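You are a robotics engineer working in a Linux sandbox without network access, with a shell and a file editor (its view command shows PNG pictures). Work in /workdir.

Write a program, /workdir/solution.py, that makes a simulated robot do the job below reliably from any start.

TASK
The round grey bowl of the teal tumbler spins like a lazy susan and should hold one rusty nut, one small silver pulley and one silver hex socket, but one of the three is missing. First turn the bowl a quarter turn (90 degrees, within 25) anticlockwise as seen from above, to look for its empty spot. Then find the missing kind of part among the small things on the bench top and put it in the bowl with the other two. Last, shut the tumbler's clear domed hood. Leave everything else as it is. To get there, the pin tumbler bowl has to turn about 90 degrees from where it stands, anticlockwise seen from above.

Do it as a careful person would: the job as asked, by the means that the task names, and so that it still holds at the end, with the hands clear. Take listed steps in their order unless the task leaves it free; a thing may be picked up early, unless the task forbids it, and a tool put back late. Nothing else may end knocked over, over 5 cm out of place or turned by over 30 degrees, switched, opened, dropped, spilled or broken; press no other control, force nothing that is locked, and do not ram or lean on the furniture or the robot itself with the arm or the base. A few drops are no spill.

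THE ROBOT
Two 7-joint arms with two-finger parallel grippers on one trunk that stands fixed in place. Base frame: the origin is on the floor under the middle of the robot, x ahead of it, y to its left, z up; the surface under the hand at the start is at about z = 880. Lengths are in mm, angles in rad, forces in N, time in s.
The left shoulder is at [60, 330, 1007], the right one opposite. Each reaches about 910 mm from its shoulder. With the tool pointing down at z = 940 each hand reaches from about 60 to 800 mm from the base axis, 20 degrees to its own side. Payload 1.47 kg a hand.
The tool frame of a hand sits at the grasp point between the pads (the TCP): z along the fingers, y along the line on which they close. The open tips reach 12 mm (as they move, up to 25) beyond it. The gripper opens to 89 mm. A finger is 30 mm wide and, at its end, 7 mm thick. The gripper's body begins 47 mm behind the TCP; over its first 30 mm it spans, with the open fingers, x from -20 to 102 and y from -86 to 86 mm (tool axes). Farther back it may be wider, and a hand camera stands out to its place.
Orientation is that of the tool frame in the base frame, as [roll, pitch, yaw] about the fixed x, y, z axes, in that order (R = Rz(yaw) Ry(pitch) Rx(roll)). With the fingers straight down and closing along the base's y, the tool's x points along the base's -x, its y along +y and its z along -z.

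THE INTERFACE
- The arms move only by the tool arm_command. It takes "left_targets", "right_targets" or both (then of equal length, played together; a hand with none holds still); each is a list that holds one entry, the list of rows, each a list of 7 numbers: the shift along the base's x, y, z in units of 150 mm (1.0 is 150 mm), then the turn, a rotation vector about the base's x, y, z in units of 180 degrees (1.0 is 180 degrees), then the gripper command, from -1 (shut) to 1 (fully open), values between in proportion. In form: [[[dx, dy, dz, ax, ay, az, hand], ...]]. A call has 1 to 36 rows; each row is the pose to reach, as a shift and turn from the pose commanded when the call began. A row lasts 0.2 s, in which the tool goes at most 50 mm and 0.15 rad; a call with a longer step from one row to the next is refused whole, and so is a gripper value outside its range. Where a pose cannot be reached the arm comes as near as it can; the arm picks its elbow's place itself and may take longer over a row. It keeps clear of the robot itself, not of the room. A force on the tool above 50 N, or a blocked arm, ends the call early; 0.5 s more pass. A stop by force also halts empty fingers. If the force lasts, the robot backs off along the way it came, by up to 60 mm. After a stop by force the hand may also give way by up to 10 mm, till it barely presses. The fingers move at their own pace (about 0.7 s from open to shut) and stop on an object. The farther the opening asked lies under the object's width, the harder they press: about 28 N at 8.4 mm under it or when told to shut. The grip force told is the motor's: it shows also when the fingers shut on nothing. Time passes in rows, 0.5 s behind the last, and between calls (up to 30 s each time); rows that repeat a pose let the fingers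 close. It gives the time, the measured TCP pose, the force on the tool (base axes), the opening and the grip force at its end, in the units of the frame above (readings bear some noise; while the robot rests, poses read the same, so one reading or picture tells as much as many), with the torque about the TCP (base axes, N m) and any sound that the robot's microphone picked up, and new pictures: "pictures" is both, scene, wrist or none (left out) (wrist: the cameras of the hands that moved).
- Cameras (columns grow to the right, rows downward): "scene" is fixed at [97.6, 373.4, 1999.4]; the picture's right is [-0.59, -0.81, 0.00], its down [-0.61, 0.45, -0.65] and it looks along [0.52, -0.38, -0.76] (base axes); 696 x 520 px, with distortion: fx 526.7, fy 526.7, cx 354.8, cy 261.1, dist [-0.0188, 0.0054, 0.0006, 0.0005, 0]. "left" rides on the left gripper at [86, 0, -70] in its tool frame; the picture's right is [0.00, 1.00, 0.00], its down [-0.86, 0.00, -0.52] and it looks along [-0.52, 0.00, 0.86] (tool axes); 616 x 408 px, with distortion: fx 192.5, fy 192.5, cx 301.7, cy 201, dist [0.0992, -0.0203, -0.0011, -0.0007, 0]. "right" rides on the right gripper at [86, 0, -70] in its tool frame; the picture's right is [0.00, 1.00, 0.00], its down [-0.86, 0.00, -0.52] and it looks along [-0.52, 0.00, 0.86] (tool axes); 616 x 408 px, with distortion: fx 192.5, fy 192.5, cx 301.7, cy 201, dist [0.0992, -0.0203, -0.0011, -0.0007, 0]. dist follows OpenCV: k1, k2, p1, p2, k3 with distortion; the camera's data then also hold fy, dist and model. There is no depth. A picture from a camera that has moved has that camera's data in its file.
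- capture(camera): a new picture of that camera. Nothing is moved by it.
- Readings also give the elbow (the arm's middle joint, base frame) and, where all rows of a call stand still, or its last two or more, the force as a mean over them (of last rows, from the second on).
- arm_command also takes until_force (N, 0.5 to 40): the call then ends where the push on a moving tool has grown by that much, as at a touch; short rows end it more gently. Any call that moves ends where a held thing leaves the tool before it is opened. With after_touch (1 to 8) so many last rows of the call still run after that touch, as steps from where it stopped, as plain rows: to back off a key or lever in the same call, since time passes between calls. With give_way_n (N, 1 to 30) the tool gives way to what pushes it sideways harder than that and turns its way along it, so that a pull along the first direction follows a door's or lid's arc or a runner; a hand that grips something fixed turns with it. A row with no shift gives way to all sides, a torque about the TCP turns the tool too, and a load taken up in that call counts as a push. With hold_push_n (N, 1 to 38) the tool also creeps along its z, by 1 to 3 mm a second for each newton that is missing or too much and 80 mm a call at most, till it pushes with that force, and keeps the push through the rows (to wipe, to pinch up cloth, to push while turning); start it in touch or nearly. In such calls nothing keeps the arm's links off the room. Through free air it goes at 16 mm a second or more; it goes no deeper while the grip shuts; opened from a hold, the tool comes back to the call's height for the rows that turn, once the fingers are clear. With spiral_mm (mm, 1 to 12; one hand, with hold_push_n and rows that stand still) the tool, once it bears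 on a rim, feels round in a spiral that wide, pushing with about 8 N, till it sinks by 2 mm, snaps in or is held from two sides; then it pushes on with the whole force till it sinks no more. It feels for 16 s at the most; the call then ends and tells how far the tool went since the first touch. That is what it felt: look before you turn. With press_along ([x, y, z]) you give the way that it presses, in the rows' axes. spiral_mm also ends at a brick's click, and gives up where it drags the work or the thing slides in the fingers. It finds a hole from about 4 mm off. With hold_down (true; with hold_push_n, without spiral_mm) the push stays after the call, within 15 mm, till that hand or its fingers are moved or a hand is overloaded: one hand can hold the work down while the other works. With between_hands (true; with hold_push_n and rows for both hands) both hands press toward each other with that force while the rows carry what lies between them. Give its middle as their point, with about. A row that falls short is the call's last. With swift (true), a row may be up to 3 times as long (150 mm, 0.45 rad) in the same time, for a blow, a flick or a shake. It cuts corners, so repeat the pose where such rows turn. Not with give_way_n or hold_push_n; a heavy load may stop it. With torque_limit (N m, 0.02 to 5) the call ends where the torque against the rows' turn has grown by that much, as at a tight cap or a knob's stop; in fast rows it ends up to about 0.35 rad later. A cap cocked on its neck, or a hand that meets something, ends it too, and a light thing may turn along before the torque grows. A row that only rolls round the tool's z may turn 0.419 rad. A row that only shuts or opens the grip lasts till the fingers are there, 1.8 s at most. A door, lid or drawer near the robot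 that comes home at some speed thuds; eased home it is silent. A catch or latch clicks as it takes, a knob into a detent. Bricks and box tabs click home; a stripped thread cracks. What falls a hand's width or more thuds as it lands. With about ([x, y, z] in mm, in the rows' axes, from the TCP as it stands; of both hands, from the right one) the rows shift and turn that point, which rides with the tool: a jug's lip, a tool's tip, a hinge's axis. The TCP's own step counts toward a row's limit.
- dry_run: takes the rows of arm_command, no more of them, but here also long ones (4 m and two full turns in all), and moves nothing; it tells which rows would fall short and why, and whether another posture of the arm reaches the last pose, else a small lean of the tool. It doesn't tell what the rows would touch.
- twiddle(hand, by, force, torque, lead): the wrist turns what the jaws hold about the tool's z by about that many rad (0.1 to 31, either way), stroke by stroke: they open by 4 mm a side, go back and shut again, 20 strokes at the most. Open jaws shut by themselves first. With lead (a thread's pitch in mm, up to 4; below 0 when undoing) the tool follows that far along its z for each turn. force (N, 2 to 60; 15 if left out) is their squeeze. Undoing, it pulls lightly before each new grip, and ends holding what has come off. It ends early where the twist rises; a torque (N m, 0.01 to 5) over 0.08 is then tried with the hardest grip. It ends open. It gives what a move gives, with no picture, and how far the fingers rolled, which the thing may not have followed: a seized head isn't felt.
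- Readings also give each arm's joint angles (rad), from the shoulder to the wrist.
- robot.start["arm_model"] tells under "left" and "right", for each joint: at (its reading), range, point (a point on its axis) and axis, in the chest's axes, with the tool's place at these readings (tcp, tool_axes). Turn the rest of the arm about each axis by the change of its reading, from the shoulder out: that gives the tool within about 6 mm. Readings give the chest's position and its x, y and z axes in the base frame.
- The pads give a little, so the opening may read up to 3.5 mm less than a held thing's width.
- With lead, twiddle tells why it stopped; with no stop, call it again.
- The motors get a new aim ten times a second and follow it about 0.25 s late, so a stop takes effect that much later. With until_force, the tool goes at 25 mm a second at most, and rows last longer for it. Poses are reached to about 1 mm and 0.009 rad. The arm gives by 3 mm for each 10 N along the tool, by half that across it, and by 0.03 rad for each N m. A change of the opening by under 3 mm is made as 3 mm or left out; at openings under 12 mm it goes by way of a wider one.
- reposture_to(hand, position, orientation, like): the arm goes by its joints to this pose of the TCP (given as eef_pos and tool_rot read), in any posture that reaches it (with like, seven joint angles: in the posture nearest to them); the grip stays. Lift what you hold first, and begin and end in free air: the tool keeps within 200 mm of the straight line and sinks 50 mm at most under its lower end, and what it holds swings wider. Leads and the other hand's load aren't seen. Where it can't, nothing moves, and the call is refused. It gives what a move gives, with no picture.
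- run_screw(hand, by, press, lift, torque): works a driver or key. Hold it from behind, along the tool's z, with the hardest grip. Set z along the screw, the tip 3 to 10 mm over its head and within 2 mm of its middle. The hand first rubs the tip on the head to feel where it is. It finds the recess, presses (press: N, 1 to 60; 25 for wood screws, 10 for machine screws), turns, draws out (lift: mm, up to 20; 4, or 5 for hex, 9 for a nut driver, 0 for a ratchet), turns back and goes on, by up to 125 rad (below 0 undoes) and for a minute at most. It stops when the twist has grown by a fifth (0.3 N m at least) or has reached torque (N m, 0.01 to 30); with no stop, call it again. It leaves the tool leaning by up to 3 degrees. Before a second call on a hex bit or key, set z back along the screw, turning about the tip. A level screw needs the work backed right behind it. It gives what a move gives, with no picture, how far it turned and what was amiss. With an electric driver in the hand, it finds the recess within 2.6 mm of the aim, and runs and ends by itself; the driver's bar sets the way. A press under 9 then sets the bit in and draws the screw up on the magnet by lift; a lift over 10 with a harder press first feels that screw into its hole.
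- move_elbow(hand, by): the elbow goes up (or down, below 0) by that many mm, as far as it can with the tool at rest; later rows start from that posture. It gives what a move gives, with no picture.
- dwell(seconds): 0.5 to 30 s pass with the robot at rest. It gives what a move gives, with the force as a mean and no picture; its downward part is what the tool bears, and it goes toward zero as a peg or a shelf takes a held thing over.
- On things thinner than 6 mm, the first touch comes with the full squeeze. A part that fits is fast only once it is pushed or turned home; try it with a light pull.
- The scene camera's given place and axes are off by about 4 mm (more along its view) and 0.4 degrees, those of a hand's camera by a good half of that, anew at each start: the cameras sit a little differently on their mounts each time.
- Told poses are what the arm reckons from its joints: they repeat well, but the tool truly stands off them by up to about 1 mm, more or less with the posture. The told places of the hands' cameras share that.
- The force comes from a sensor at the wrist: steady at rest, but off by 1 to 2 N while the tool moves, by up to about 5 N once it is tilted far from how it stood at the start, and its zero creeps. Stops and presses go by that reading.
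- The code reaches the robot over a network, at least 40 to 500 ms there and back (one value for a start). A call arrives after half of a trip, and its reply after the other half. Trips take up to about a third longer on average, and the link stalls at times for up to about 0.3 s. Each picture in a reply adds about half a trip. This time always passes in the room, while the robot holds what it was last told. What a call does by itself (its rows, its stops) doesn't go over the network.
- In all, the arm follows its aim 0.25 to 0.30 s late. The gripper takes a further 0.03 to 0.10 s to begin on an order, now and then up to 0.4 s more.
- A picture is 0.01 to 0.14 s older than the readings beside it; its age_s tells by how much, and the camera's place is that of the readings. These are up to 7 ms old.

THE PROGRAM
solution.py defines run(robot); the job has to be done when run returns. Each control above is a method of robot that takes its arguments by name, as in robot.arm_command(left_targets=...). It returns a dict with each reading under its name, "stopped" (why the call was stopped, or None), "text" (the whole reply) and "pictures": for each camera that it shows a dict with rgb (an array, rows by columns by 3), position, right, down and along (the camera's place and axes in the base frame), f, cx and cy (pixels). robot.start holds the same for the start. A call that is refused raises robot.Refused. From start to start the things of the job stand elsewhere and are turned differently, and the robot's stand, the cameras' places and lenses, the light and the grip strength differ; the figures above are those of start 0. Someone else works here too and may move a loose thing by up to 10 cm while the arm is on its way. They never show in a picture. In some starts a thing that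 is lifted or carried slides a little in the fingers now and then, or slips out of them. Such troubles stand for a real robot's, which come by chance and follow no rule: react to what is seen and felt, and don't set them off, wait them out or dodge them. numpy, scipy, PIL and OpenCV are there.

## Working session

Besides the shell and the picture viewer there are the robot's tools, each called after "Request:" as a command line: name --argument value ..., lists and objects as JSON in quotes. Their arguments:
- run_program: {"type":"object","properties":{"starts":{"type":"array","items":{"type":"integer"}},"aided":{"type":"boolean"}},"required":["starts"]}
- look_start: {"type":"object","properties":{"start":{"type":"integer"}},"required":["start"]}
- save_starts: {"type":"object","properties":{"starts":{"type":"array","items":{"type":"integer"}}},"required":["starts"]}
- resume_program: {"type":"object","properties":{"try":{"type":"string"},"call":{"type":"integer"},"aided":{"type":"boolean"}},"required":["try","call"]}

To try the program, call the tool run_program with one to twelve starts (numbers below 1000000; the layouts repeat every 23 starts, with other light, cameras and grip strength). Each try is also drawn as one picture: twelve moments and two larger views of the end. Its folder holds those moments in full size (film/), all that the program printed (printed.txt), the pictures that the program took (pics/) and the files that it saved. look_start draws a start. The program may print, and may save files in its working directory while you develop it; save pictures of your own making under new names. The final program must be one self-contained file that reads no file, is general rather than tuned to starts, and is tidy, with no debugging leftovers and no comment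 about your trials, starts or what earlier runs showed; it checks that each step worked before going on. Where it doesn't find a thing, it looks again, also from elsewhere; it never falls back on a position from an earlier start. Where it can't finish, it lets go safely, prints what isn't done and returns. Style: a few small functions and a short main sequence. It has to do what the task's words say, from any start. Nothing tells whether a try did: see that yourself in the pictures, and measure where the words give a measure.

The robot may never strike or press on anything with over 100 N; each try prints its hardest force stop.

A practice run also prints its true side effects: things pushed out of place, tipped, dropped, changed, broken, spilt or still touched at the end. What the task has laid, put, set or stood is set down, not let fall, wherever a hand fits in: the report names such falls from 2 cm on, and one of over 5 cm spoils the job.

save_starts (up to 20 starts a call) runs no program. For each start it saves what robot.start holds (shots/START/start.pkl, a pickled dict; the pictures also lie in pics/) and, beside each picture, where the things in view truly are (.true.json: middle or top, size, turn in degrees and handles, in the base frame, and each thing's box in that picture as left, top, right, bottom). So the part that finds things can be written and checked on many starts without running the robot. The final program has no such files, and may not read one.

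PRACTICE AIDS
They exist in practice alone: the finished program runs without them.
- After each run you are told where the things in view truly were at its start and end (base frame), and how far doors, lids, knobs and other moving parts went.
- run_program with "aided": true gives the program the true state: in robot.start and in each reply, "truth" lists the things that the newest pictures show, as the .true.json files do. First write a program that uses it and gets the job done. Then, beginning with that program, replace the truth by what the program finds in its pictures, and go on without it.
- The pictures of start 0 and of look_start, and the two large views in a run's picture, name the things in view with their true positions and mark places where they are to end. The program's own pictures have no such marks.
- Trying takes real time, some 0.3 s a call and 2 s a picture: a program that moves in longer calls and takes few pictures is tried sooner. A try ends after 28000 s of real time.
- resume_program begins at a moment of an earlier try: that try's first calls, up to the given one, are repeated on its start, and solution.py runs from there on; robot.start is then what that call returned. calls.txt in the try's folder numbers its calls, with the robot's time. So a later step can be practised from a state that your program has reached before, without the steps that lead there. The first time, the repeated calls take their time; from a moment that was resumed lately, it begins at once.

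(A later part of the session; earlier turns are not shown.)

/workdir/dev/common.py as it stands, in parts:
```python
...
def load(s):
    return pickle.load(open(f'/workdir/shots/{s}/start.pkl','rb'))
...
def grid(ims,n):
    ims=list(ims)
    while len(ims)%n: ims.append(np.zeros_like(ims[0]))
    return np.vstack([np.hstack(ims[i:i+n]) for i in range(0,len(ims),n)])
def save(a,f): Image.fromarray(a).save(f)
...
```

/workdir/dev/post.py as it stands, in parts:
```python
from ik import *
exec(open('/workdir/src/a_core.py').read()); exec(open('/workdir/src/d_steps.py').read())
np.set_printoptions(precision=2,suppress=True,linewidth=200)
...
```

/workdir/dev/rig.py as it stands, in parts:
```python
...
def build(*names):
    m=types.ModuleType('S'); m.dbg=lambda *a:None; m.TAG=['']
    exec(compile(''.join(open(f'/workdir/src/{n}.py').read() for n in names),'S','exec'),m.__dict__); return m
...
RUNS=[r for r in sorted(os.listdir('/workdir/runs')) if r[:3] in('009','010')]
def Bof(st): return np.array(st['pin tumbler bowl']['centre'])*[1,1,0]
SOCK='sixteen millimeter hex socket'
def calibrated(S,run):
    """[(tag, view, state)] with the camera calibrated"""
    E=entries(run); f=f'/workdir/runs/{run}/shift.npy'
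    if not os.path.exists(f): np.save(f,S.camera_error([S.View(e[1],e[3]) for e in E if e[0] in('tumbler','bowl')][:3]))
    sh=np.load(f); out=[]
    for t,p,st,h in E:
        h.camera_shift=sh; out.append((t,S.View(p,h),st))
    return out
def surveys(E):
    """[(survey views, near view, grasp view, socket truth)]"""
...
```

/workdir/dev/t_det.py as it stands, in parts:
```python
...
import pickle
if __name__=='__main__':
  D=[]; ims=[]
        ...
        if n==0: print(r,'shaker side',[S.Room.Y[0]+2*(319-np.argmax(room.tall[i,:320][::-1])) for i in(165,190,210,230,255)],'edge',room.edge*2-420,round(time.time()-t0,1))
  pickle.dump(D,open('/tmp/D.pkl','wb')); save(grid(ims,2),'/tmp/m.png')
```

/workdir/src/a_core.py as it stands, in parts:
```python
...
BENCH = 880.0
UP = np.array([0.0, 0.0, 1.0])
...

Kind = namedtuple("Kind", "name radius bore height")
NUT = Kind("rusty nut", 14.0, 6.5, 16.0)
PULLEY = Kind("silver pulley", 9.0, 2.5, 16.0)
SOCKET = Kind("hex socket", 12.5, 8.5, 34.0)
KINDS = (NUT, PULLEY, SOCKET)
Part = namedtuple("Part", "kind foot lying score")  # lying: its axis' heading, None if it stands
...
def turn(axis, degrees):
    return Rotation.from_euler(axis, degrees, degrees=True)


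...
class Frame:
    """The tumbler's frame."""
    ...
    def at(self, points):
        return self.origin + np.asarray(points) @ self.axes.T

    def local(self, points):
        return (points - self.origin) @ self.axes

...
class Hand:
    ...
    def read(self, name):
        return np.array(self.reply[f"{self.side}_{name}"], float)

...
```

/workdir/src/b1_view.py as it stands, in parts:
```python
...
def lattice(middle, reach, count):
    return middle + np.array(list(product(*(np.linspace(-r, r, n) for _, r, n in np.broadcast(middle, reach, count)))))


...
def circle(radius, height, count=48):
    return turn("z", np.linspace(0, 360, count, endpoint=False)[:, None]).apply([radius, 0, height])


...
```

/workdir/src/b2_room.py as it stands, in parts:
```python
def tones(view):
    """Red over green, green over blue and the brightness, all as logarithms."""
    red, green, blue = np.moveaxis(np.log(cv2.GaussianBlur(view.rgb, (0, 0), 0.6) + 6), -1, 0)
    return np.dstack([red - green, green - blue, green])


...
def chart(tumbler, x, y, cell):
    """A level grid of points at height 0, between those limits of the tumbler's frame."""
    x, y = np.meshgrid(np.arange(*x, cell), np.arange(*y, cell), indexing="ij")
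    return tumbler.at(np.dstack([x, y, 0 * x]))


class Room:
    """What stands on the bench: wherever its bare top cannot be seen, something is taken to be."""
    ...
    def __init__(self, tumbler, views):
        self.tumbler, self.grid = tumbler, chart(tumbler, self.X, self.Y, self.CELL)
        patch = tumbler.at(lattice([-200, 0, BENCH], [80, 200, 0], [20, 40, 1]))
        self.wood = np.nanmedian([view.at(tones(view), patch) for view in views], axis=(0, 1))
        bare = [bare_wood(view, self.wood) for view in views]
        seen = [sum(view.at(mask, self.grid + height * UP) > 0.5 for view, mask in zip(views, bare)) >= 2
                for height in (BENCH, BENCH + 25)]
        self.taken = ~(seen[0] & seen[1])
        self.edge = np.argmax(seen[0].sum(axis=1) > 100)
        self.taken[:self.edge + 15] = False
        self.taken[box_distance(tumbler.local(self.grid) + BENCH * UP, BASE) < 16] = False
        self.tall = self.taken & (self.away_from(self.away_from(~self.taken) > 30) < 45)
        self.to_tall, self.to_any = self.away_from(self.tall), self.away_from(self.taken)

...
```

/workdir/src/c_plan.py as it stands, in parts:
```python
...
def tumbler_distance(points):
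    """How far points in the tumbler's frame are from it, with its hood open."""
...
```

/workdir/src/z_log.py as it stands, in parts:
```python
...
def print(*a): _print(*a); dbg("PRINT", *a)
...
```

View /tmp/m.png

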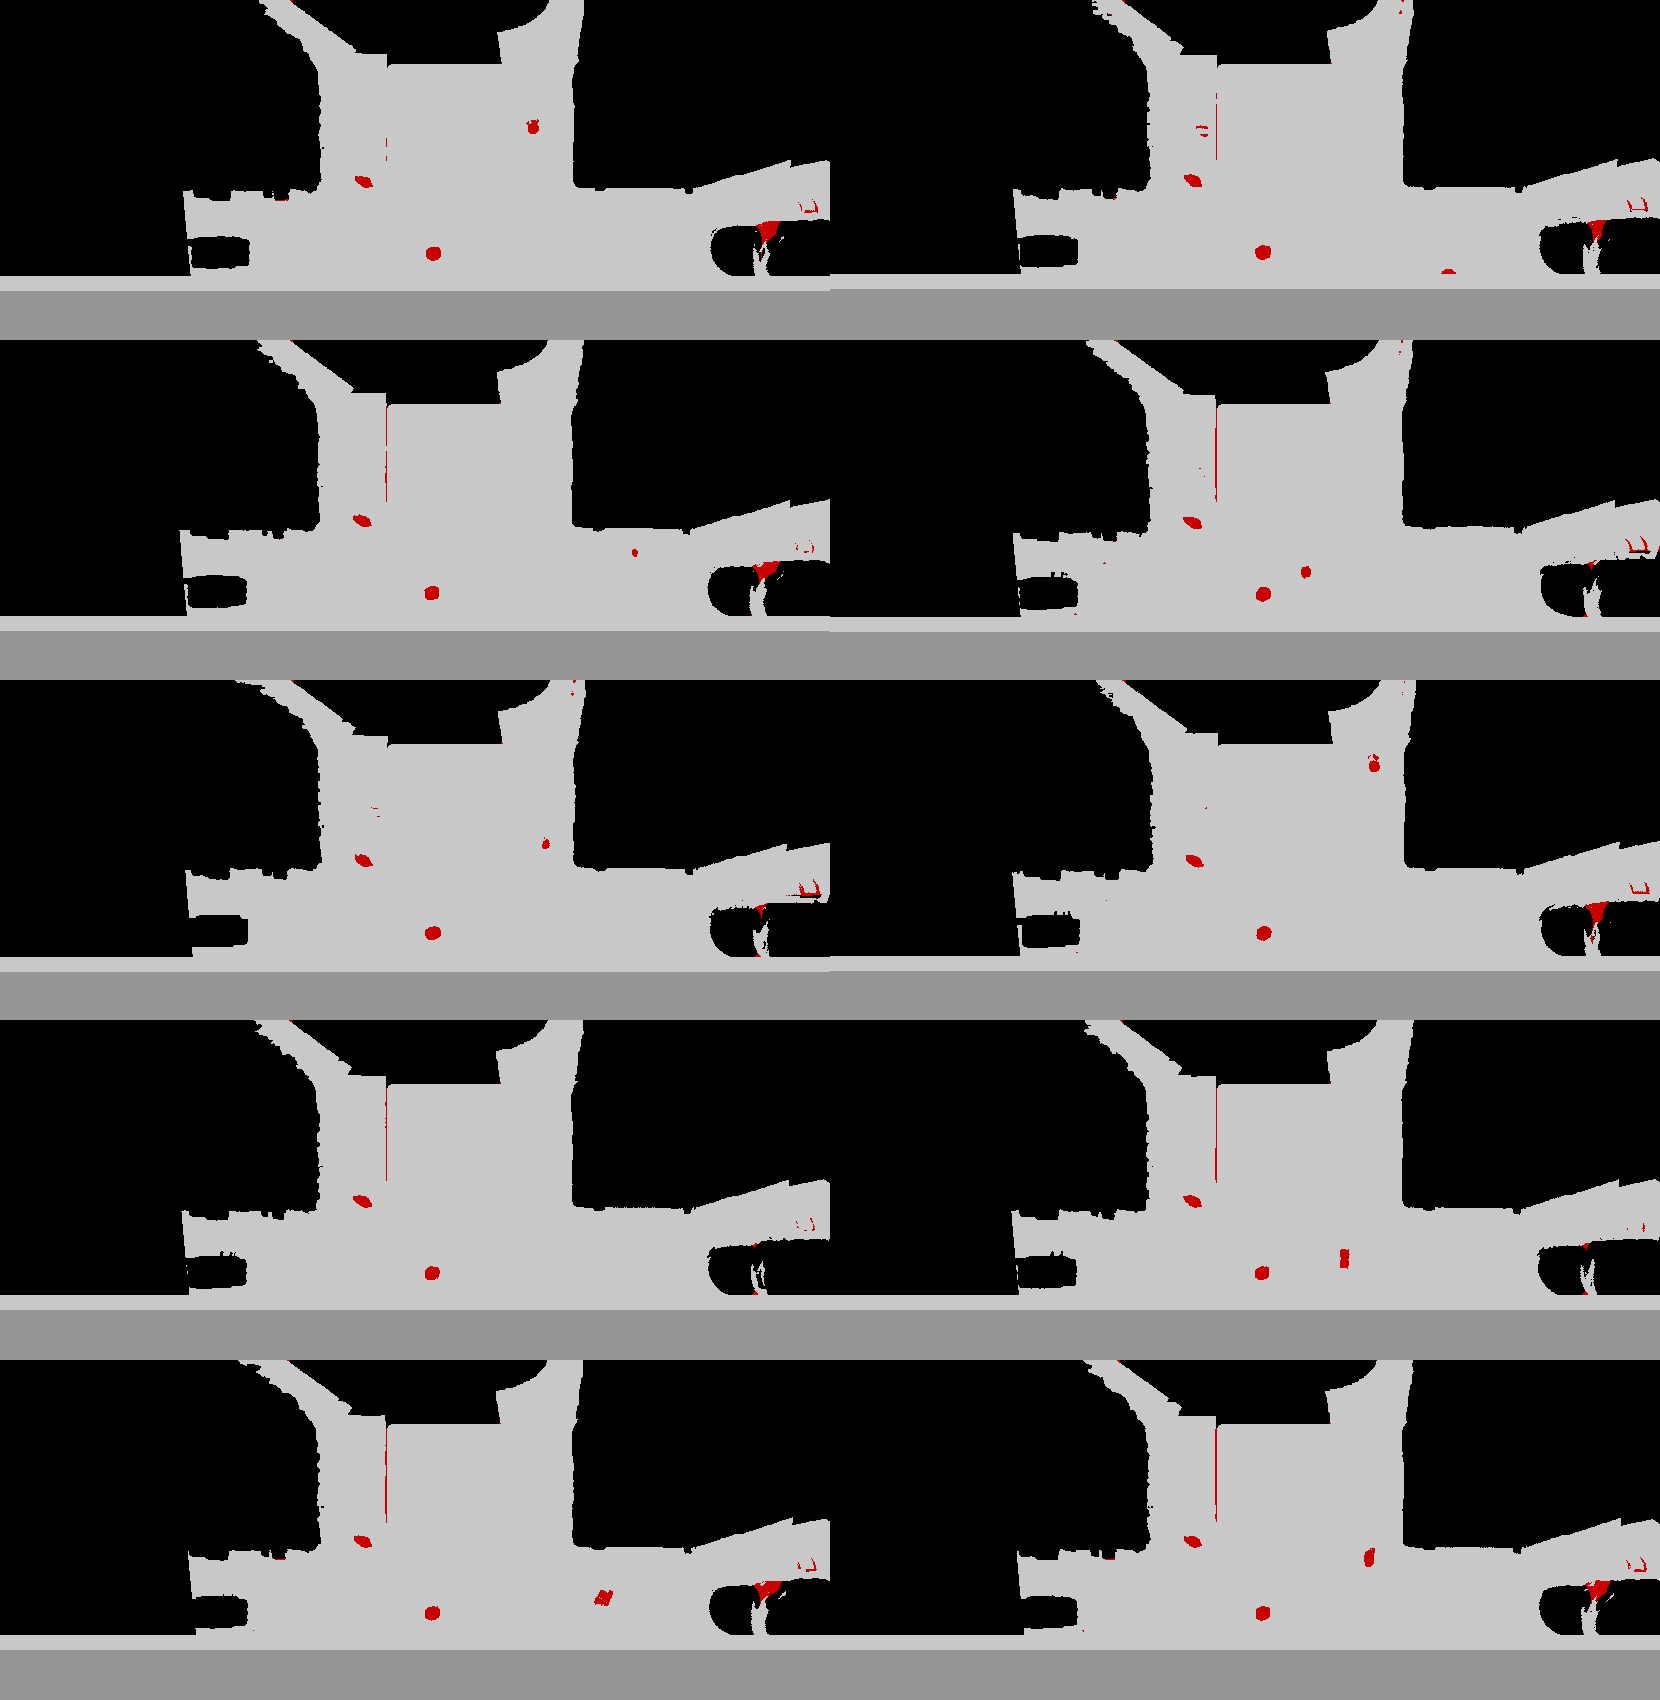

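```bash
cd /workdir && cat > dev/t_det2.py <<'E'
from rig import *
from scipy import ndimage
S=build('a_core','b1_view','b2_room','c_plan')
D=pickle.load(open('/tmp/D.pkl','rb')); CELL=2.0
def corr(f,k):
    k=k/abs(k).sum(); f=f.astype(np.complex64) if np.iscomplexobj(f) else f.astype(np.float32)
    if np.iscomplexobj(f): return cv2.filter2D(f.real,-1,k.real)+cv2.filter2D(f.imag,-1,k.imag)
    return cv2.filter2D(f,-1,k)
g=np.arange(-14,15)*CELL; Z=g[:,None]+1j*g[None]; R=abs(Z); N=Z/np.maximum(R,1e-6)
def ring(r): return np.exp(-((R-r)/1.5)**2)
def feats(v,G):
    im=v.at(np.log(cv2.GaussianBlur(v.rgb,(0,0),0.5)+12),G)
    gx,gy=np.gradient(im,CELL,axis=(0,1)); return im,np.nan_to_num(gx+1j*gy)
def up(v,G,k):
    im,g=feats(v,G+[0,0,880+k.height]); e=0.03
    gl=g.mean(-1); sat=gl/np.hypot(abs(gl),e); t=(g*g).mean(-1)/((abs(g)**2).mean(-1)+e*e)
    b=corr(sat,ring(k.bore)*N); o=corr(t,ring(k.radius-1)*N*N)
    L=im.mean(-1); ok=~np.isnan(L); L=np.nan_to_num(L)
    dark=corr(L,(R>k.radius+1)*(R<k.radius+6)*1.)-corr(L,(R<k.bore-1)*1.)
    return b,o,dark*(corr(ok,(R<k.radius+6)*1.)>0.999)
def top(a,k=3): return np.sort(a,0)[-k:].mean(0)
def rep(name,s,G,d,out):
    s=np.where((d['to_tall']>6)&(np.arange(len(s))[:,None]>d['edge']),s,0)
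    dist=np.linalg.norm(G[...,:2]-d['c'][:2],axis=-1)
    i=np.unravel_index(np.argmax(np.where(dist<25,s,-1)),s.shape); j=np.unravel_index(np.argmax(np.where(dist>=25,s,-1)),s.shape)
    out.append(f"{name} {s[i]:.2f} {(G[i]-d['c'])[:2].round().astype(int)} f {s[j]:.2f} {(G[j]-d['B'])[:2].round().astype(int)}".ljust(44)); return i
def each():
    last=None
    for d in D:
        if d['run']!=last: sv=surveys(calibrated(S,d['run'])); last=d['run']
        yield d,sv[d['n']][0],S.chart(S.Frame(*d['B'][:2]),S.Room.X,S.Room.Y,CELL)
if __name__=='__main__':
  for d,vs,G in each():
    b,o,k=np.array([up(v,G,S.SOCKET) for v in vs]).transpose(1,0,2,3); out=[]
    rep('b',top(b),G,d,out); rep('bo',top(b*np.clip(o*2,0,1)),G,d,out); rep('bd',top(b*np.clip(k/0.7,0,1)),G,d,out)
    print(d['run'][9:],'L' if d['lying'] is not None else 'U',*out)
E
python dev/t_det2.py
```

```text
28 U b 0.98 [ 0 -2] f 0.82 [-108  162]            bo 0.98 [ 0 -2] f 0.68 [-110  -62]           bd 0.98 [ 0 -2] f 0.82 [-108  162]          
31 U b 0.95 [3 0] f 0.82 [-106  164]              bo 0.95 [3 0] f 0.63 [-106  162]             bd 0.95 [3 0] f 0.82 [-106  164]            
32 U b 0.98 [0 2] f 0.84 [-106  166]              bo 0.98 [0 2] f 0.68 [-110  -60]             bd 0.98 [0 2] f 0.84 [-106  166]            
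32 U b 0.95 [2 3] f 0.81 [-106  166]              bo 0.95 [2 3] f 0.66 [-110  -60]             bd 0.95 [2 3] f 0.81 [-106  166]            
32 U b 0.95 [0 1] f 0.81 [-106  166]              bo 0.95 [0 1] f 0.61 [-248   26]             bd 0.95 [0 1] f 0.81 [-106  166]            
34 U b 0.97 [0 1] f 0.80 [-110  164]              bo 0.97 [0 1] f 0.60 [-110  162]             bd 0.97 [0 1] f 0.80 [-110  164]            
34 U b 0.85 [ 2 -1] f 0.78 [-108  164]            bo 0.85 [ 2 -1] f 0.62 [-110  162]           bd 0.65 [ 2 -1] f 0.78 [-108  164]          
38 U b 0.96 [ 2 -1] f 0.82 [-106  162]            bo 0.96 [ 2 -1] f 0.62 [-106  160]           bd 0.96 [ 2 -1] f 0.82 [-106  162]          
38 U b 0.92 [2 1] f 0.81 [-104  162]              bo 0.92 [2 1] f 0.61 [-106  162]             bd 0.92 [2 1] f 0.81 [-104  162]            
43 U b 0.96 [ 2 -3] f 0.80 [-106  160]            bo 0.96 [ 2 -3] f 0.56 [-106  158]           bd 0.96 [ 2 -3] f 0.80 [-106  160]          
43 U b 0.93 [ 2 -1] f 0.82 [-106  160]            bo 0.93 [ 2 -1] f 0.56 [-112  -64]           bd 0.93 [ 2 -1] f 0.82 [-106  160]          
45 U b 0.97 [1 1] f 0.87 [-106  166]              bo 0.97 [1 1] f 0.67 [-106  164]             bd 0.97 [1 1] f 0.87 [-106  166]            
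45 U b 0.97 [2 2] f 0.87 [-106  166]              bo 0.97 [2 2] f 0.67 [-106  164]             bd 0.97 [2 2] f 0.87 [-106  166]            
45 L b 0.00 [-24  -5] f 0.87 [-106  166]          bo 0.00 [-24  -5] f 0.65 [-106  164]         bd 0.00 [-24  -5] f 0.87 [-106  166]        
45 L b 0.40 [17 -5] f 0.87 [-106  166]            bo 0.12 [ 13 -11] f 0.69 [-106  164]         bd 0.15 [17 -9] f 0.87 [-106  166]          
24 U b 0.92 [1 0] f 0.85 [-106  164]              bo 0.91 [3 0] f 0.64 [-108  164]             bd 0.78 [1 0] f 0.85 [-106  164]            
24 L b 0.61 [11 13] f 0.86 [-106  164]            bo 0.32 [11 13] f 0.64 [-108  164]           bd 0.35 [11 13] f 0.86 [-106  164]          
24 L b 0.47 [ 12 -12] f 0.85 [-106  166]          bo 0.15 [-10  -6] f 0.60 [-108  164]         bd 0.19 [10 -6] f 0.85 [-106  166]          
24 L b 0.33 [14  3] f 0.85 [-106  164]            bo 0.14 [14 -9] f 0.62 [-108  162]           bd 0.13 [ 14 -19] f 0.85 [-106  164]        
27 U b 0.93 [4 0] f 0.82 [-106  164]              bo 0.93 [4 0] f 0.69 [-108  -62]             bd 0.93 [4 0] f 0.81 [-104  164]            
27 L b 0.35 [ -4 -18] f 0.82 [-106  164]          bo 0.11 [ -2 -22] f 0.72 [-108  -62]         bd 0.17 [ -4 -20] f 0.82 [-106  164]        
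27 L b 0.52 [ 5 -9] f 0.84 [-106  164]            bo 0.27 [7 1] f 0.72 [-108  -62]             bd 0.27 [ 5 -9] f 0.84 [-106  164]          
27 L b 0.56 [6 2] f 0.81 [-106  164]              bo 0.13 [4 0] f 0.73 [-108  -62]             bd 0.32 [6 0] f 0.80 [-104  164]            
34 U b 0.96 [0 1] f 0.81 [-110  164]              bo 0.95 [0 1] f 0.70 [-110  162]             bd 0.96 [0 1] f 0.81 [-110  164]            
34 L b 0.44 [ 18 -17] f 0.80 [-108  164]          bo 0.12 [ 16 -17] f 0.64 [-110  162]         bd 0.22 [ 18 -17] f 0.80 [-108  164]        
34 L b 0.48 [8 2] f 0.81 [-110  164]              bo 0.19 [8 2] f 0.65 [-110  162]             bd 0.28 [ 8 -4] f 0.81 [-110  164]          
34 L b 0.59 [15  5] f 0.82 [-110  164]            bo 0.26 [15  5] f 0.67 [-110  162]           bd 0.25 [15  5] f 0.82 [-110  164]          
43 U b 0.98 [ 2 -3] f 0.82 [-106  160]            bo 0.98 [ 2 -3] f 0.58 [-106  158]           bd 0.98 [ 2 -3] f 0.82 [-106  160]          
43 L b 0.59 [10  2] f 0.83 [-106  160]            bo 0.33 [10  8] f 0.59 [-106  158]           bd 0.47 [10  2] f 0.83 [-106  160]          
43 L b 0.58 [  8 -10] f 0.81 [-106  160]          bo 0.31 [  4 -10] f 0.57 [-106  158]         bd 0.40 [  6 -10] f 0.81 [-106  160]        
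43 L b 0.40 [ -4 -22] f 0.82 [-106  160]          bo 0.07 [ -4 -16] f 0.57 [-108  160]         bd 0.19 [ -4 -22] f 0.82 [-106  160]        
```

```bash
cd /workdir && cat > dev/t_det3.py <<'E'
from t_det2 import *
H=np.arange(0,180,15)
def soft(d): return np.clip(0.5-d/2,0,1)
def lie(v,G,k,wood):
    P=G+[0,0,880+1.6*k.radius]; im,g=feats(v,P); e=0.04
    t=(g*g).mean(-1)/((abs(g)**2).mean(-1)+e*e)
    red,yel,br=np.moveaxis(S.tones(v)-wood,-1,0); sh=np.maximum(-br,0)
    odd=np.clip(np.maximum.reduce([abs(red-0.06*sh-.01)/(0.12+.06*sh),(0.15*sh-yel)/0.15,(sh-.4)/0.8]),0.4,1)/.6-.4/.6
    odd=v.at(odd,P); ok=corr(~np.isnan(odd),(R<22)*1.)>.999; odd=np.nan_to_num(odd,nan=0.5)
    out=[]
    for h in H:
        a=np.exp(1j*np.radians(h)); u,w=abs((Z/a).real),abs((Z/a).imag); L=k.height/2
        body=soft(u-L+5)*soft(w-k.radius+3); ends=np.exp(-((u-L)/2.5)**2)*soft(w-k.radius*.6)
        inside=soft(u-L+2)*soft(w-k.radius*.55); outside=(1-soft(u-L-4)*soft(w-k.radius-3))*soft(R-27)
        out.append([corr(t,-body*a*a),corr(t,ends*a*a),corr(odd,inside)-corr(odd,outside)])
    return np.array(out)*ok
if __name__=='__main__':
  for n,(d,vs,G) in enumerate(each()):
    if d['lying'] is None and n%3: continue
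    vs=vs[:7]; A=np.array([lie(v,G,S.SOCKET,d['wood']) for v in vs]); s,e,c=np.clip(A,0,1).transpose(2,0,1,3,4); out=[]
    for name,f in(('c',c),('sc',np.sqrt(s*c)),('sec',(s*e*c)**(1/3))):
        f=top(f); i=rep(name,f.max(0),G,d,out); out[-1]+=f"{(H[np.argmax(f[:,i[0],i[1]])]-(d['lying'] or 0)+90)%180-90:4.0f} |"
    print(d['run'][9:],'L' if d['lying'] is not None else 'U',*out)
E
time python dev/t_det3.py
```

```text
28 U c 0.82 [8 0] f 0.95 [-108  164]              -90 | sc 0.21 [ 0 -4] f 0.66 [-108  164]           -15 | sec 0.20 [2 2] f 0.53 [-106  164]             15 |
32 U c 0.83 [2 5] f 0.95 [-246   26]                0 | sc 0.23 [-8  9] f 0.66 [-106  168]            60 | sec 0.20 [ 8 -1] f 0.53 [-104  170]           60 |
34 U c 0.69 [  0 -11] f 0.95 [-110  166]            0 | sc 0.25 [ 10 -11] f 0.60 [-110  166]          60 | sec 0.12 [ 10 -13] f 0.51 [-108  166]         45 |
43 U c 0.82 [12 -3] f 0.95 [-106  164]            -90 | sc 0.19 [6 7] f 0.60 [-106  162]               0 | sec 0.18 [ 6 -5] f 0.52 [-104  162]            0 |
45 U c 0.79 [2 0] f 0.95 [-106  170]              -60 | sc 0.25 [-8 10] f 0.65 [-106  168]            60 | sec 0.20 [10 -4] f 0.54 [-106  168]           60 |
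45 L c 0.00 [-24  -5] f 0.95 [-106  170]           -6 | sc 0.00 [-24  -5] f 0.66 [-106  170]          -6 | sec 0.00 [-24  -5] f 0.55 [-106  168]         -6 |
45 L c 0.94 [1 5] f 0.95 [-106  170]               -6 | sc 0.74 [1 3] f 0.66 [-106  168]              -6 | sec 0.35 [1 5] f 0.56 [-104  168]            -21 |
24 U c 0.57 [ -1 -10] f 0.96 [-246   26]            0 | sc 0.18 [  9 -14] f 0.62 [-106  168]          75 | sec 0.13 [-7 -6] f 0.51 [-106  166]          -75 |
24 L c 0.98 [3 1] f 0.95 [-246   26]               -6 | sc 0.55 [1 3] f 0.61 [-106  168]              -6 | sec 0.43 [3 3] f 0.52 [-106  166]             -6 |
24 L c 1.00 [2 0] f 0.95 [-246   26]                2 | sc 0.70 [0 0] f 0.62 [-106  168]               2 | sec 0.59 [2 0] f 0.52 [-106  166]              2 |
24 L c 0.90 [0 1] f 0.96 [-246   26]               19 | sc 0.71 [0 3] f 0.63 [-106  168]               4 | sec 0.35 [0 1] f 0.53 [-106  166]            -11 |
27 L c 0.90 [2 0] f 0.95 [-244   26]                5 | sc 0.75 [2 0] f 0.68 [-106  166]               5 | sec 0.39 [2 2] f 0.56 [-104  166]             20 |
27 L c 1.00 [ 3 -1] f 0.95 [-244   26]             -1 | sc 0.82 [ 3 -3] f 0.67 [-106  166]            -1 | sec 0.63 [3 1] f 0.55 [-104  166]             -1 |
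27 L c 0.94 [0 6] f 0.95 [-244   26]               12 | sc 0.75 [2 6] f 0.68 [-106  166]              -3 | sec 0.45 [4 2] f 0.55 [-104  166]             -3 |
34 L c 0.84 [2 1] f 0.96 [-248   22]              -11 | sc 0.70 [0 1] f 0.60 [-110  166]               4 | sec 0.36 [ 0 -5] f 0.51 [-108  166]            4 |
34 L c 0.98 [2 2] f 0.95 [-110  168]                0 | sc 0.67 [ 2 -2] f 0.59 [-110  166]             0 | sec 0.51 [4 0] f 0.50 [-108  166]              0 |
34 L c 0.90 [-5  1] f 0.96 [-248   22]             12 | sc 0.73 [-7  1] f 0.59 [-110  166]            -3 | sec 0.44 [-5 -5] f 0.50 [-108  166]           12 |
43 U c 0.82 [12 -3] f 0.95 [-106  164]             60 | sc 0.19 [  4 -11] f 0.61 [-106  162]         -30 | sec 0.16 [ 8 -9] f 0.52 [-104  162]          -15 |
43 L c 0.97 [ 2 -2] f 0.95 [-246   20]             11 | sc 0.72 [ 4 -4] f 0.60 [-106  162]            -4 | sec 0.49 [6 0] f 0.51 [-104  162]             -4 |
43 L c 1.00 [ 0 -4] f 0.95 [-106  164]             -2 | sc 0.84 [ 4 -4] f 0.60 [-106  162]            -2 | sec 0.62 [ 4 -2] f 0.52 [-104  162]           -2 |
43 L c 0.94 [ 2 -4] f 0.95 [-106  164]             17 | sc 0.74 [ 2 -4] f 0.60 [-106  162]             2 | sec 0.53 [ 0 -6] f 0.52 [-104  162]            2 |
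real	2m18.178s
user	2m9.882s
sys	0m8.643s
```

```bash
cd /workdir && cat > dev/t_col.py <<'E'
from t_det2 import *
out={'U':[],'L':[],'nut':[],'coup':[]}
disc=S.lattice([0,0,0],[8,8,0],[9,9,1])
for n,(d,vs,G) in enumerate(each()):
    T=[S.tones(v)-d['wood'] for v in vs]
    for k,c in(('U' if d['lying'] is None else 'L',[*d['c'][:2],914 if d['lying'] is None else 900]),('nut',d['B']+[-247,25,896]),('coup',d['B']+[-106,168,902])):
        a=np.array([v.at(t,disc+c).mean(0) for v,t in zip(vs,T)]); a=a[~np.isnan(a[:,0])]
        out[k].append(a)
im=np.full((700,700,3),255,np.uint8)
for k,col in(('U',(0,0,0)),('L',(0,160,0)),('nut',(255,120,0)),('coup',(0,0,255))):
    for a in out[k]:
        for r,y,b in a: cv2.circle(im,(int(350+r*250),int(300-y*250)),2,col,-1)
for t in np.arange(-1.2,1.3,.2):
    cv2.putText(im,f"{t:.1f}",(int(340+t*250),690),0,.35,(0,0,0)); cv2.putText(im,f"{t:.1f}",(2,int(303-t*250)),0,.35,(0,0,0))
save(im,'/tmp/m.png')
E
python dev/t_col.py
```

```text
(no output)
```

View /tmp/m.png

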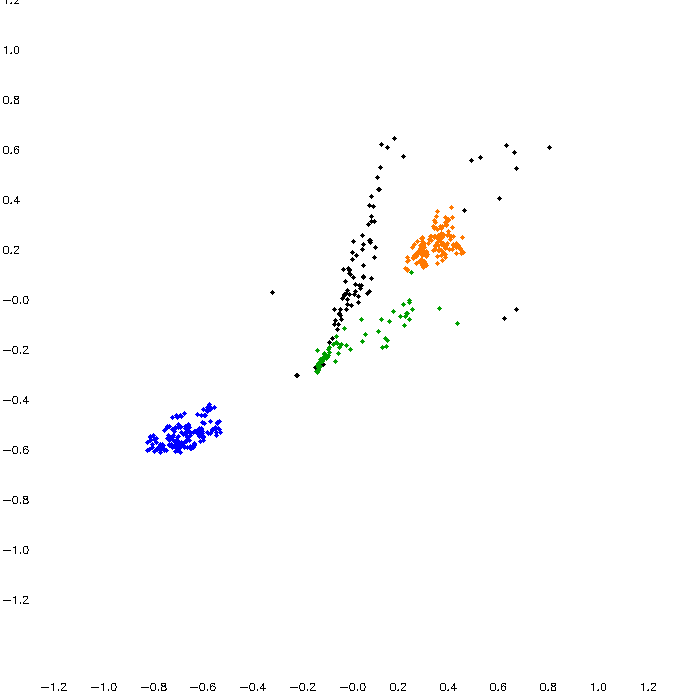

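```bash
cd /workdir && cat > src/b3_parts.py <<'E'


def offsets(cell):
    """A kernel's cells as complex numbers, in mm from its middle."""
    steps = np.arange(-(28 // cell), 28 // cell + 1) * cell
    return steps[:, None] + 1j * steps


def within(distance, limit):
    return np.clip(0.5 + (limit - distance) / 2, 0, 1)


def match(field, kernel):
    """The field's weighted mean under the kernel, everywhere; complex values count as directions."""
    field, kernel = np.nan_to_num(field), kernel / abs(kernel).sum()
    return sum(cv2.filter2D(np.float32(part(field)), -1, part(kernel)) for part in (np.real, np.imag))


def slopes(view, points):
    """Towards where the picture brightens at a grid's points, and how its edges lie (as doubled angles)."""
    image = view.at(np.log(cv2.GaussianBlur(view.rgb, (0, 0), 0.5) + 12), points)
    slope = np.nan_to_num(np.gradient(image, axis=0) + 1j * np.gradient(image, axis=1))
    grey, faint = slope.mean(axis=-1), 0.035
    return grey / np.hypot(abs(grey), faint), (slope ** 2).mean(axis=-1) / ((abs(slope) ** 2).mean(axis=-1) + faint ** 2)


def oddness(tone):
    """From 0 for the colours of wood, lit or shaded, to 1 for any other."""
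    redder, yellower, brighter = np.moveaxis(tone, -1, 0)
    shade = np.maximum(-brighter, 0)
    off = [abs(redder - 0.06 * shade - 0.01) / (0.12 + 0.06 * shade), shade - yellower / 0.15, (shade - 0.4) / 0.8]
    return np.clip((np.max(off, axis=0) - 0.4) / 0.6, 0, 1)


def finish(tone, kind):
    """Where the colour suits the kind: rusty, or else neither rusty nor blue."""
    redder, yellower, _ = np.moveaxis(tone, -1, 0)
    rust = (redder > 0.18) & (redder < 0.8) & (yellower > 0.03)
    return rust if kind.rusty else ~rust & ((redder > -0.35) | (yellower > -0.3))


def standing(view, tone, kind, feet):
    """How much each point of a 1 mm grid looks like the foot of an upright part: a ring round a dark bore."""
    tops, z = feet + kind.height * UP, offsets(1)
    rising, edges = slopes(view, tops)
    outward = np.exp(1j * np.angle(z))
    bore = match(rising, within(abs(abs(z) - kind.bore), 1.3) * outward)
    rim = match(edges, within(abs(abs(z) - kind.radius + 1), 1.3) * outward ** 2)
    colour = match(view.at(finish(tone, kind), tops), within(abs(z), kind.radius - 2))
    return np.prod(np.clip([bore, 0.1 + 1.3 * rim, 1.5 * colour], 0, 1), axis=0)


def lying(view, tone, kind, feet, headings):
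    """The same for a part on its side, for each heading: a patch that is not wood, streaked lengthways."""
    tops = feet + 1.6 * kind.radius * UP
    _, edges = slopes(view, tops)
    odd, suits = np.nan_to_num(view.at(oddness(tone), tops), nan=1), view.at(finish(tone, kind), tops)
    scores = []
    for axis in np.exp(1j * np.radians(headings)):
        z = offsets(1) / axis
        along, across = abs(z.real) - kind.height / 2, abs(z.imag) - kind.radius
        top = within(along, -2) * within(across, -0.45 * kind.radius)
        around = (1 - within(along, 4) * within(across, 3)) * within(abs(z), 27)
        streaks = match(edges, -within(along, -5) * within(across, -3) * axis ** 2)
        patch = match(odd, top) - match(odd, around)
        scores.append(np.sqrt(np.prod(np.clip([streaks, patch, 2 * match(suits, top) - 0.5], 0, 1), axis=0)))
    return scores


def agreed(scores):
    """The mean of the three best views, since some may be blocked."""
    return np.sort(scores, axis=0)[-3:].mean(axis=0)


def locate(views, wood, kind, middle, reach):
    """The likeliest place and pose of such a part within reach of a point of the surface that it rests on."""
    side = 2 * (reach + 28) + 1
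    feet = lattice(middle, [reach + 28, reach + 28, 0], [side, side, 1]).reshape(side, side, 3)
    headings, scores = range(0, 180, 10), []
    for view in views:
        tone = tones(view) - wood
        scores.append([standing(view, tone, kind, feet), *lying(view, tone, kind, feet, headings)])
    score = agreed(scores) * (np.linalg.norm(feet - middle, axis=-1) <= reach)
    pose, i, j = np.unravel_index(np.argmax(score), score.shape)
    return Part(kind, feet[i, j], [None, *headings][pose], score.max())


def small_things(views, room, kind):
    """The places on the open bench where something of about the kind's size rises from the wood."""
    z = abs(offsets(room.CELL))
    odd = [np.nan_to_num(view.at(oddness(tones(view) - room.wood), room.grid + (BENCH + 0.75 * kind.height) * UP), nan=1)
           for view in views]
    score = agreed([match(each, within(z, 8)) - match(each, within(abs(z - 24), 3)) for each in odd]) * room.open
    peaks = (score == ndimage.maximum_filter(score, 15)) & (score > 0.2)
    return room.grid[peaks][np.argsort(-score[peaks])][:10] + BENCH * UP


def bench_tone(views, tumbler):
    patch = tumbler.at(lattice([-200, 0, BENCH], [80, 200, 0], [20, 40, 1]))
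    return np.nanmedian([view.at(tones(view), patch) for view in views], axis=(0, 1))
E
python - <<'E'
p='src/a_core.py'; s=open(p).read()
s=s.replace('"name radius bore height")','"name radius bore height rusty")').replace('14.0, 6.5, 16.0)','14.0, 5.0, 16.0, True)').replace('9.0, 2.5, 16.0)','9.0, 2.5, 16.0, False)').replace('12.5, 8.5, 34.0)','12.5, 8.5, 34.0, False)')
open(p,'w').write(s)
p='src/b2_room.py'; s=open(p).read()
s=s.replace('''        patch = tumbler.at(lattice([-200, 0, BENCH], [80, 200, 0], [20, 40, 1]))
        self.wood = np.nanmedian([view.at(tones(view), patch) for view in views], axis=(0, 1))
''','''        self.wood = bench_tone(views, tumbler)
''')
s=s.replace('''        self.to_tall, self.to_any''','''        self.open = ~self.tall & (tumbler_distance(tumbler.local(self.grid) + (BENCH + 35) * UP) > 5)
        self.open[:self.edge] = False
        self.to_tall, self.to_any''')
open(p,'w').write(s)
E
cat > dev/t_find.py <<'E'
from rig import *
S=build('a_core','b1_view','b2_room','b3_parts','c_plan')
for r in sys.argv[1:] or RUNS:
    E=calibrated(S,r); B=Bof(E[3][2]); T=S.Frame(B[0],B[1])
    for n,(vs,near,t,t2) in enumerate(surveys(E)):
        t0=time.time(); room=S.Room(T,vs); c=np.array(t2['centre']); ly=t2['yaw']+90 if abs(c[2]-897)>2 else None
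        spots=S.small_things(vs,room,S.SOCKET)
        ps=[S.locate(vs,room.wood,S.SOCKET,s,16) for s in spots]
        good=[i for i,p in enumerate(ps) if np.linalg.norm(p.foot[:2]-c[:2])<20]; bad=sorted([p for i,p in enumerate(ps) if i not in good],key=lambda p:-p.score)
        g=max([ps[i] for i in good],key=lambda p:p.score) if good else None
        print(r[9:],'U' if ly is None else 'L',len(spots),good,g and f"{g.score:.2f} {(g.foot-c)[:2]} {None if g.lying is None else (g.lying-(ly or 0)+90)%180-90}",'| false',*[f"{p.score:.2f} {(p.foot-B)[:2].round().astype(int)} {p.lying}" for p in bad[:2]],f"{time.time()-t0:.0f}s")
E
python dev/t_find.py
```

```text
28 U 10 [0] 0.90 [ 0. -1.] None | false 0.47 [-96 256] 0 0.43 [ -83 -102] 0 11s
31 U 10 [2] 0.91 [3. 0.] None | false 0.44 [ -81 -102] 0 0.44 [-287 -586] 50 11s
32 U 10 [2] 0.95 [1. 2.] None | false 0.49 [-131  356] 80 0.48 [-92 262] 0 11s
32 U 10 [2] 0.93 [1. 2.] None | false 0.49 [-89 264] 0 0.47 [-131  356] 80 10s
32 U 10 [2] 0.93 [1. 2.] None | false 0.48 [-131  356] 80 0.47 [-93 262] 0 10s
34 U 10 [2] 0.93 [0. 0.] None | false 0.54 [-104   65] 80 0.46 [-98 261] 0 10s
34 U 10 [2] 0.76 [ 2. -1.] None | false 0.52 [-105   66] 80 0.45 [-97 260] 0 10s
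38 U 10 [0] 0.92 [ 2. -1.] None | false 0.47 [-129  349] 80 0.44 [-87 257] 0 11s
38 U 10 [2] 0.94 [0. 0.] None | false 0.48 [-130  350] 90 0.45 [-87 257] 0 11s
43 U 10 [0] 0.87 [ 1. -3.] None | false 0.44 [-89 254] 0 0.44 [-290 -586] 50 11s
43 U 10 [2] 0.95 [ 1. -1.] None | false 0.44 [-290 -586] 50 0.43 [-91 255] 0 10s
45 U 10 [2] 0.95 [2. 1.] None | false 0.45 [-132  356] 80 0.45 [-94 263] 0 10s
45 U 10 [2] 0.93 [1. 1.] None | false 0.47 [-132  355] 80 0.46 [-92 262] 0 10s
45 L 10 [] None | false 0.47 [-93 263] 0 0.46 [-132  355] 80 10s
45 L 10 [2] 0.76 [1. 2.] -6.0 | false 0.47 [-91 263] 0 0.45 [-132  355] 80 10s
24 U 10 [2] 0.82 [2. 1.] None | false 0.46 [-89 260] 0 0.39 [ -81 -101] 10 11s
24 L 10 [2] 0.59 [0. 3.] 4.0 | false 0.46 [-94 261] 0 0.39 [ -83 -102] 10 10s
24 L 10 [2] 0.73 [0. 0.] 2.0 | false 0.45 [-94 261] 0 0.39 [ -83 -102] 10 10s
24 L 10 [2] 0.73 [-1.  2.] 4.0 | false 0.48 [-89 259] 0 0.38 [ -83 -102] 10 10s
27 U 10 [2] 0.81 [4. 0.] None | false 0.49 [-130  350] 80 0.46 [-92 257] 0 10s
27 L 10 [2] 0.77 [2. 0.] 5.0 | false 0.50 [-131  351] 90 0.46 [-89 258] 0 10s
27 L 10 [2] 0.85 [ 3. -2.] -1.0 | false 0.49 [-131  351] 80 0.44 [-91 258] 0 9s
27 L 10 [2] 0.78 [1. 6.] 2.0 | false 0.49 [-131  351] 80 0.46 [-91 257] 0 10s
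34 U 10 [2] 0.93 [0. 0.] None | false 0.53 [-104   68] 80 0.46 [-98 260] 0 10s
34 L 10 [2] 0.70 [1. 2.] -1.0 | false 0.53 [-104   66] 80 0.44 [-96 259] 0 10s
34 L 10 [2] 0.69 [ 1. -1.] 0.0 | false 0.54 [-104   66] 80 0.48 [-94 258] 0 10s
34 L 10 [2] 0.75 [-7.  0.] 2.0 | false 0.54 [-104   65] 80 0.44 [-97 260] 0 10s
43 U 10 [0] 0.88 [ 1. -3.] None | false 0.49 [-131  346] 80 0.44 [-290 -586] 50 10s
43 L 10 [2] 0.72 [ 1. -5.] 1.0 | false 0.45 [-93 256] 0 0.44 [ -82 -104] 0 10s
43 L 10 [1] 0.85 [ 4. -3.] -2.0 | false 0.44 [ -82 -104] 0 0.43 [-91 255] 0 11s
43 L 10 [2] 0.79 [ 2. -5.] 2.0 | false 0.45 [-92 252] 0 0.44 [-290 -586] 50 10s
```

```bash
cd /workdir && cat > dev/t_bowl.py <<'E'
from rig import *
S=build('a_core','b1_view','b2_room','b3_parts','c_plan')
for r in sys.argv[1:] or RUNS[:9]:
    E=calibrated(S,r); B=Bof(E[3][2]); T=S.Frame(B[0],B[1])
    bs=[e for e in E if e[0]=='bowl']
    for t,v,st in [bs[0],bs[len(bs)//2],bs[-1]]:
        wood=S.bench_tone([v],T); a=st['pin tumbler bowl']['now']; s=np.array(st[SOCK]['centre'])
        tr=[B+S.turn('z',a).apply([2,-27,0]),B+S.turn('z',a).apply([-30,0,0]),s]; out=[]
        for k,c in zip(S.KINDS,tr):
            p=S.locate([v],wood,k,T.at([0,0,976]),55); out.append(f"{k.name[-3:]} {p.score:.2f} {(p.foot-c)[:2].round().astype(int) if k is not S.SOCKET or s[2]>970 else 'absent'} {p.lying}".ljust(28))
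        print(r[9:],f"{a:3.0f}",*out)
E
python dev/t_bowl.py
```

```text
28  -0 nut 0.83 [-3  0] None        ley 0.81 [1 0] None          ket 0.16 absent None        
28  44 nut 0.87 [-2 -2] None        ley 0.81 [2 0] None          ket 0.15 absent None        
28  90 nut 0.94 [-1 -2] None        ley 0.89 [1 0] None          ket 0.41 [2 0] None         
31  -0 nut 0.77 [0 1] None          ley 0.82 [3 0] None          ket 0.16 absent None        
31  44 nut 0.84 [ 0 -1] None        ley 0.87 [3 0] None          ket 0.16 absent None        
31  91 nut 0.87 [ 1 -1] None        ley 0.87 [4 0] None          ket 0.28 [4 0] None         
32  -0 nut 0.84 [-2  2] None        ley 0.78 [1 2] None          ket 0.18 absent None        
32  91 nut 0.89 [-1  0] None        ley 0.86 [1 1] None          ket 0.19 absent None        
32  91 nut 0.95 [0 0] None          ley 0.86 [1 1] None          ket 0.75 [2 2] None         
34  -0 nut 0.72 [-2  1] None        ley 0.76 [1 0] None          ket 0.16 absent None        
34  90 nut 0.79 [ 0 -1] None        ley 0.84 [2 0] None          ket 0.20 absent None        
34  90 nut 0.81 [ 0 -1] None        ley 0.84 [2 1] None          ket 0.62 [1 1] None         
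38  -0 nut 0.71 [-2  0] None        ley 0.76 [2 0] None          ket 0.16 absent None        
38  91 nut 0.81 [ 0 -2] None        ley 0.81 [ 2 -1] None        ket 0.15 absent None        
38  91 nut 0.80 [ 0 -2] None        ley 0.83 [1 0] None          ket 0.54 [1 0] None         
43  -0 nut 0.76 [-2 -1] None        ley 0.84 [ 1 -1] None        ket 0.19 absent None        
43  91 nut 0.83 [-1 -3] None        ley 0.86 [ 2 -2] None        ket 0.11 absent None        
43  91 nut 0.85 [ 0 -3] None        ley 0.86 [ 2 -2] None        ket 0.28 [ 2 -3] None       
45  -0 nut 0.79 [-2  1] None        ley 0.82 [2 1] None          ket 0.18 absent None        
45  90 nut 0.94 [ 0 -1] None        ley 0.88 [2 1] None          ket 0.15 absent None        
45  90 nut 0.95 [ 0 -1] None        ley 0.85 [2 1] None          ket 0.17 [-15 -50] None     
24  -0 nut 0.79 [-2  1] None        ley 0.79 [2 1] None          ket 0.18 absent None        
24   0 nut 0.81 [-2  1] None        ley 0.74 [2 1] None          ket 0.19 absent None        
24   0 nut 0.81 [-2  1] None        ley 0.74 [2 1] None          ket 0.19 absent None        
27  -0 nut 0.82 [-1  0] None        ley 0.83 [3 0] None          ket 0.15 absent None        
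27   0 nut 0.82 [-1  0] None        ley 0.86 [3 0] None          ket 0.17 absent None        
27   0 nut 0.82 [-1  0] None        ley 0.86 [3 0] None          ket 0.17 absent None        
```

```bash
cd /workdir && cat > dev/t_diff.py <<'E'
from rig import *
S=build('a_core','b1_view','b2_room','b3_parts','c_plan'); ims=[]
for r in sys.argv[1:] or RUNS[:9]:
    E=calibrated(S,r); B=Bof(E[3][2]); T=S.Frame(B[0],B[1])
    bs=[e for e in E if e[0]=='bowl']; out=[]
    G=S.lattice(T.at([0,0,990]),[70,70,0],[141,141,1]).reshape(141,141,3); inside=np.linalg.norm(G-T.at([0,0,990]),axis=-1)<52
    for (t,a,sa),(t,b,sb) in zip(bs,bs[1:]):
        if abs(sa['pin tumbler bowl']['now']-sb['pin tumbler bowl']['now'])>5: continue
        A,Bb=[v.at(np.log(cv2.GaussianBlur(v.rgb,(0,0),0.8)+12),G) for v in(a,b)]
        d=Bb-A; d=np.linalg.norm(d-np.nanmedian(d[inside],axis=0),axis=-1)
        m=S.match(d,S.within(abs(S.offsets(1)),13))*inside
        new=sb[SOCK]['centre'][2]>970
        out.append(f"{'IN' if new else '--'} {m.max():.2f}")
        if new: ims+=[cv2.resize(np.nan_to_num(x)[::-1,::-1].astype(np.uint8),(260,260),interpolation=cv2.INTER_CUBIC) for x in(b.at(b.rgb,G),np.repeat(np.clip(d*200,0,255)[...,None],3,-1))]
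    print(r[9:],*out)
save(grid(ims,6),'/tmp/m.png')
E
python dev/t_diff.py
```

```text
28 -- 0.05 IN 0.47
31 -- 0.07 IN 0.51
32 -- 0.05 -- 0.09 -- 0.06 IN 0.44
34 -- 0.10 -- 0.08 IN 0.56
38 -- 0.12 -- 0.13 IN 0.51
43 -- 0.06 -- 0.09 IN 0.50
45 -- 0.11 -- 0.07 -- 0.06 -- 0.10 IN 0.68
24 -- 0.09
27 -- 0.12
```

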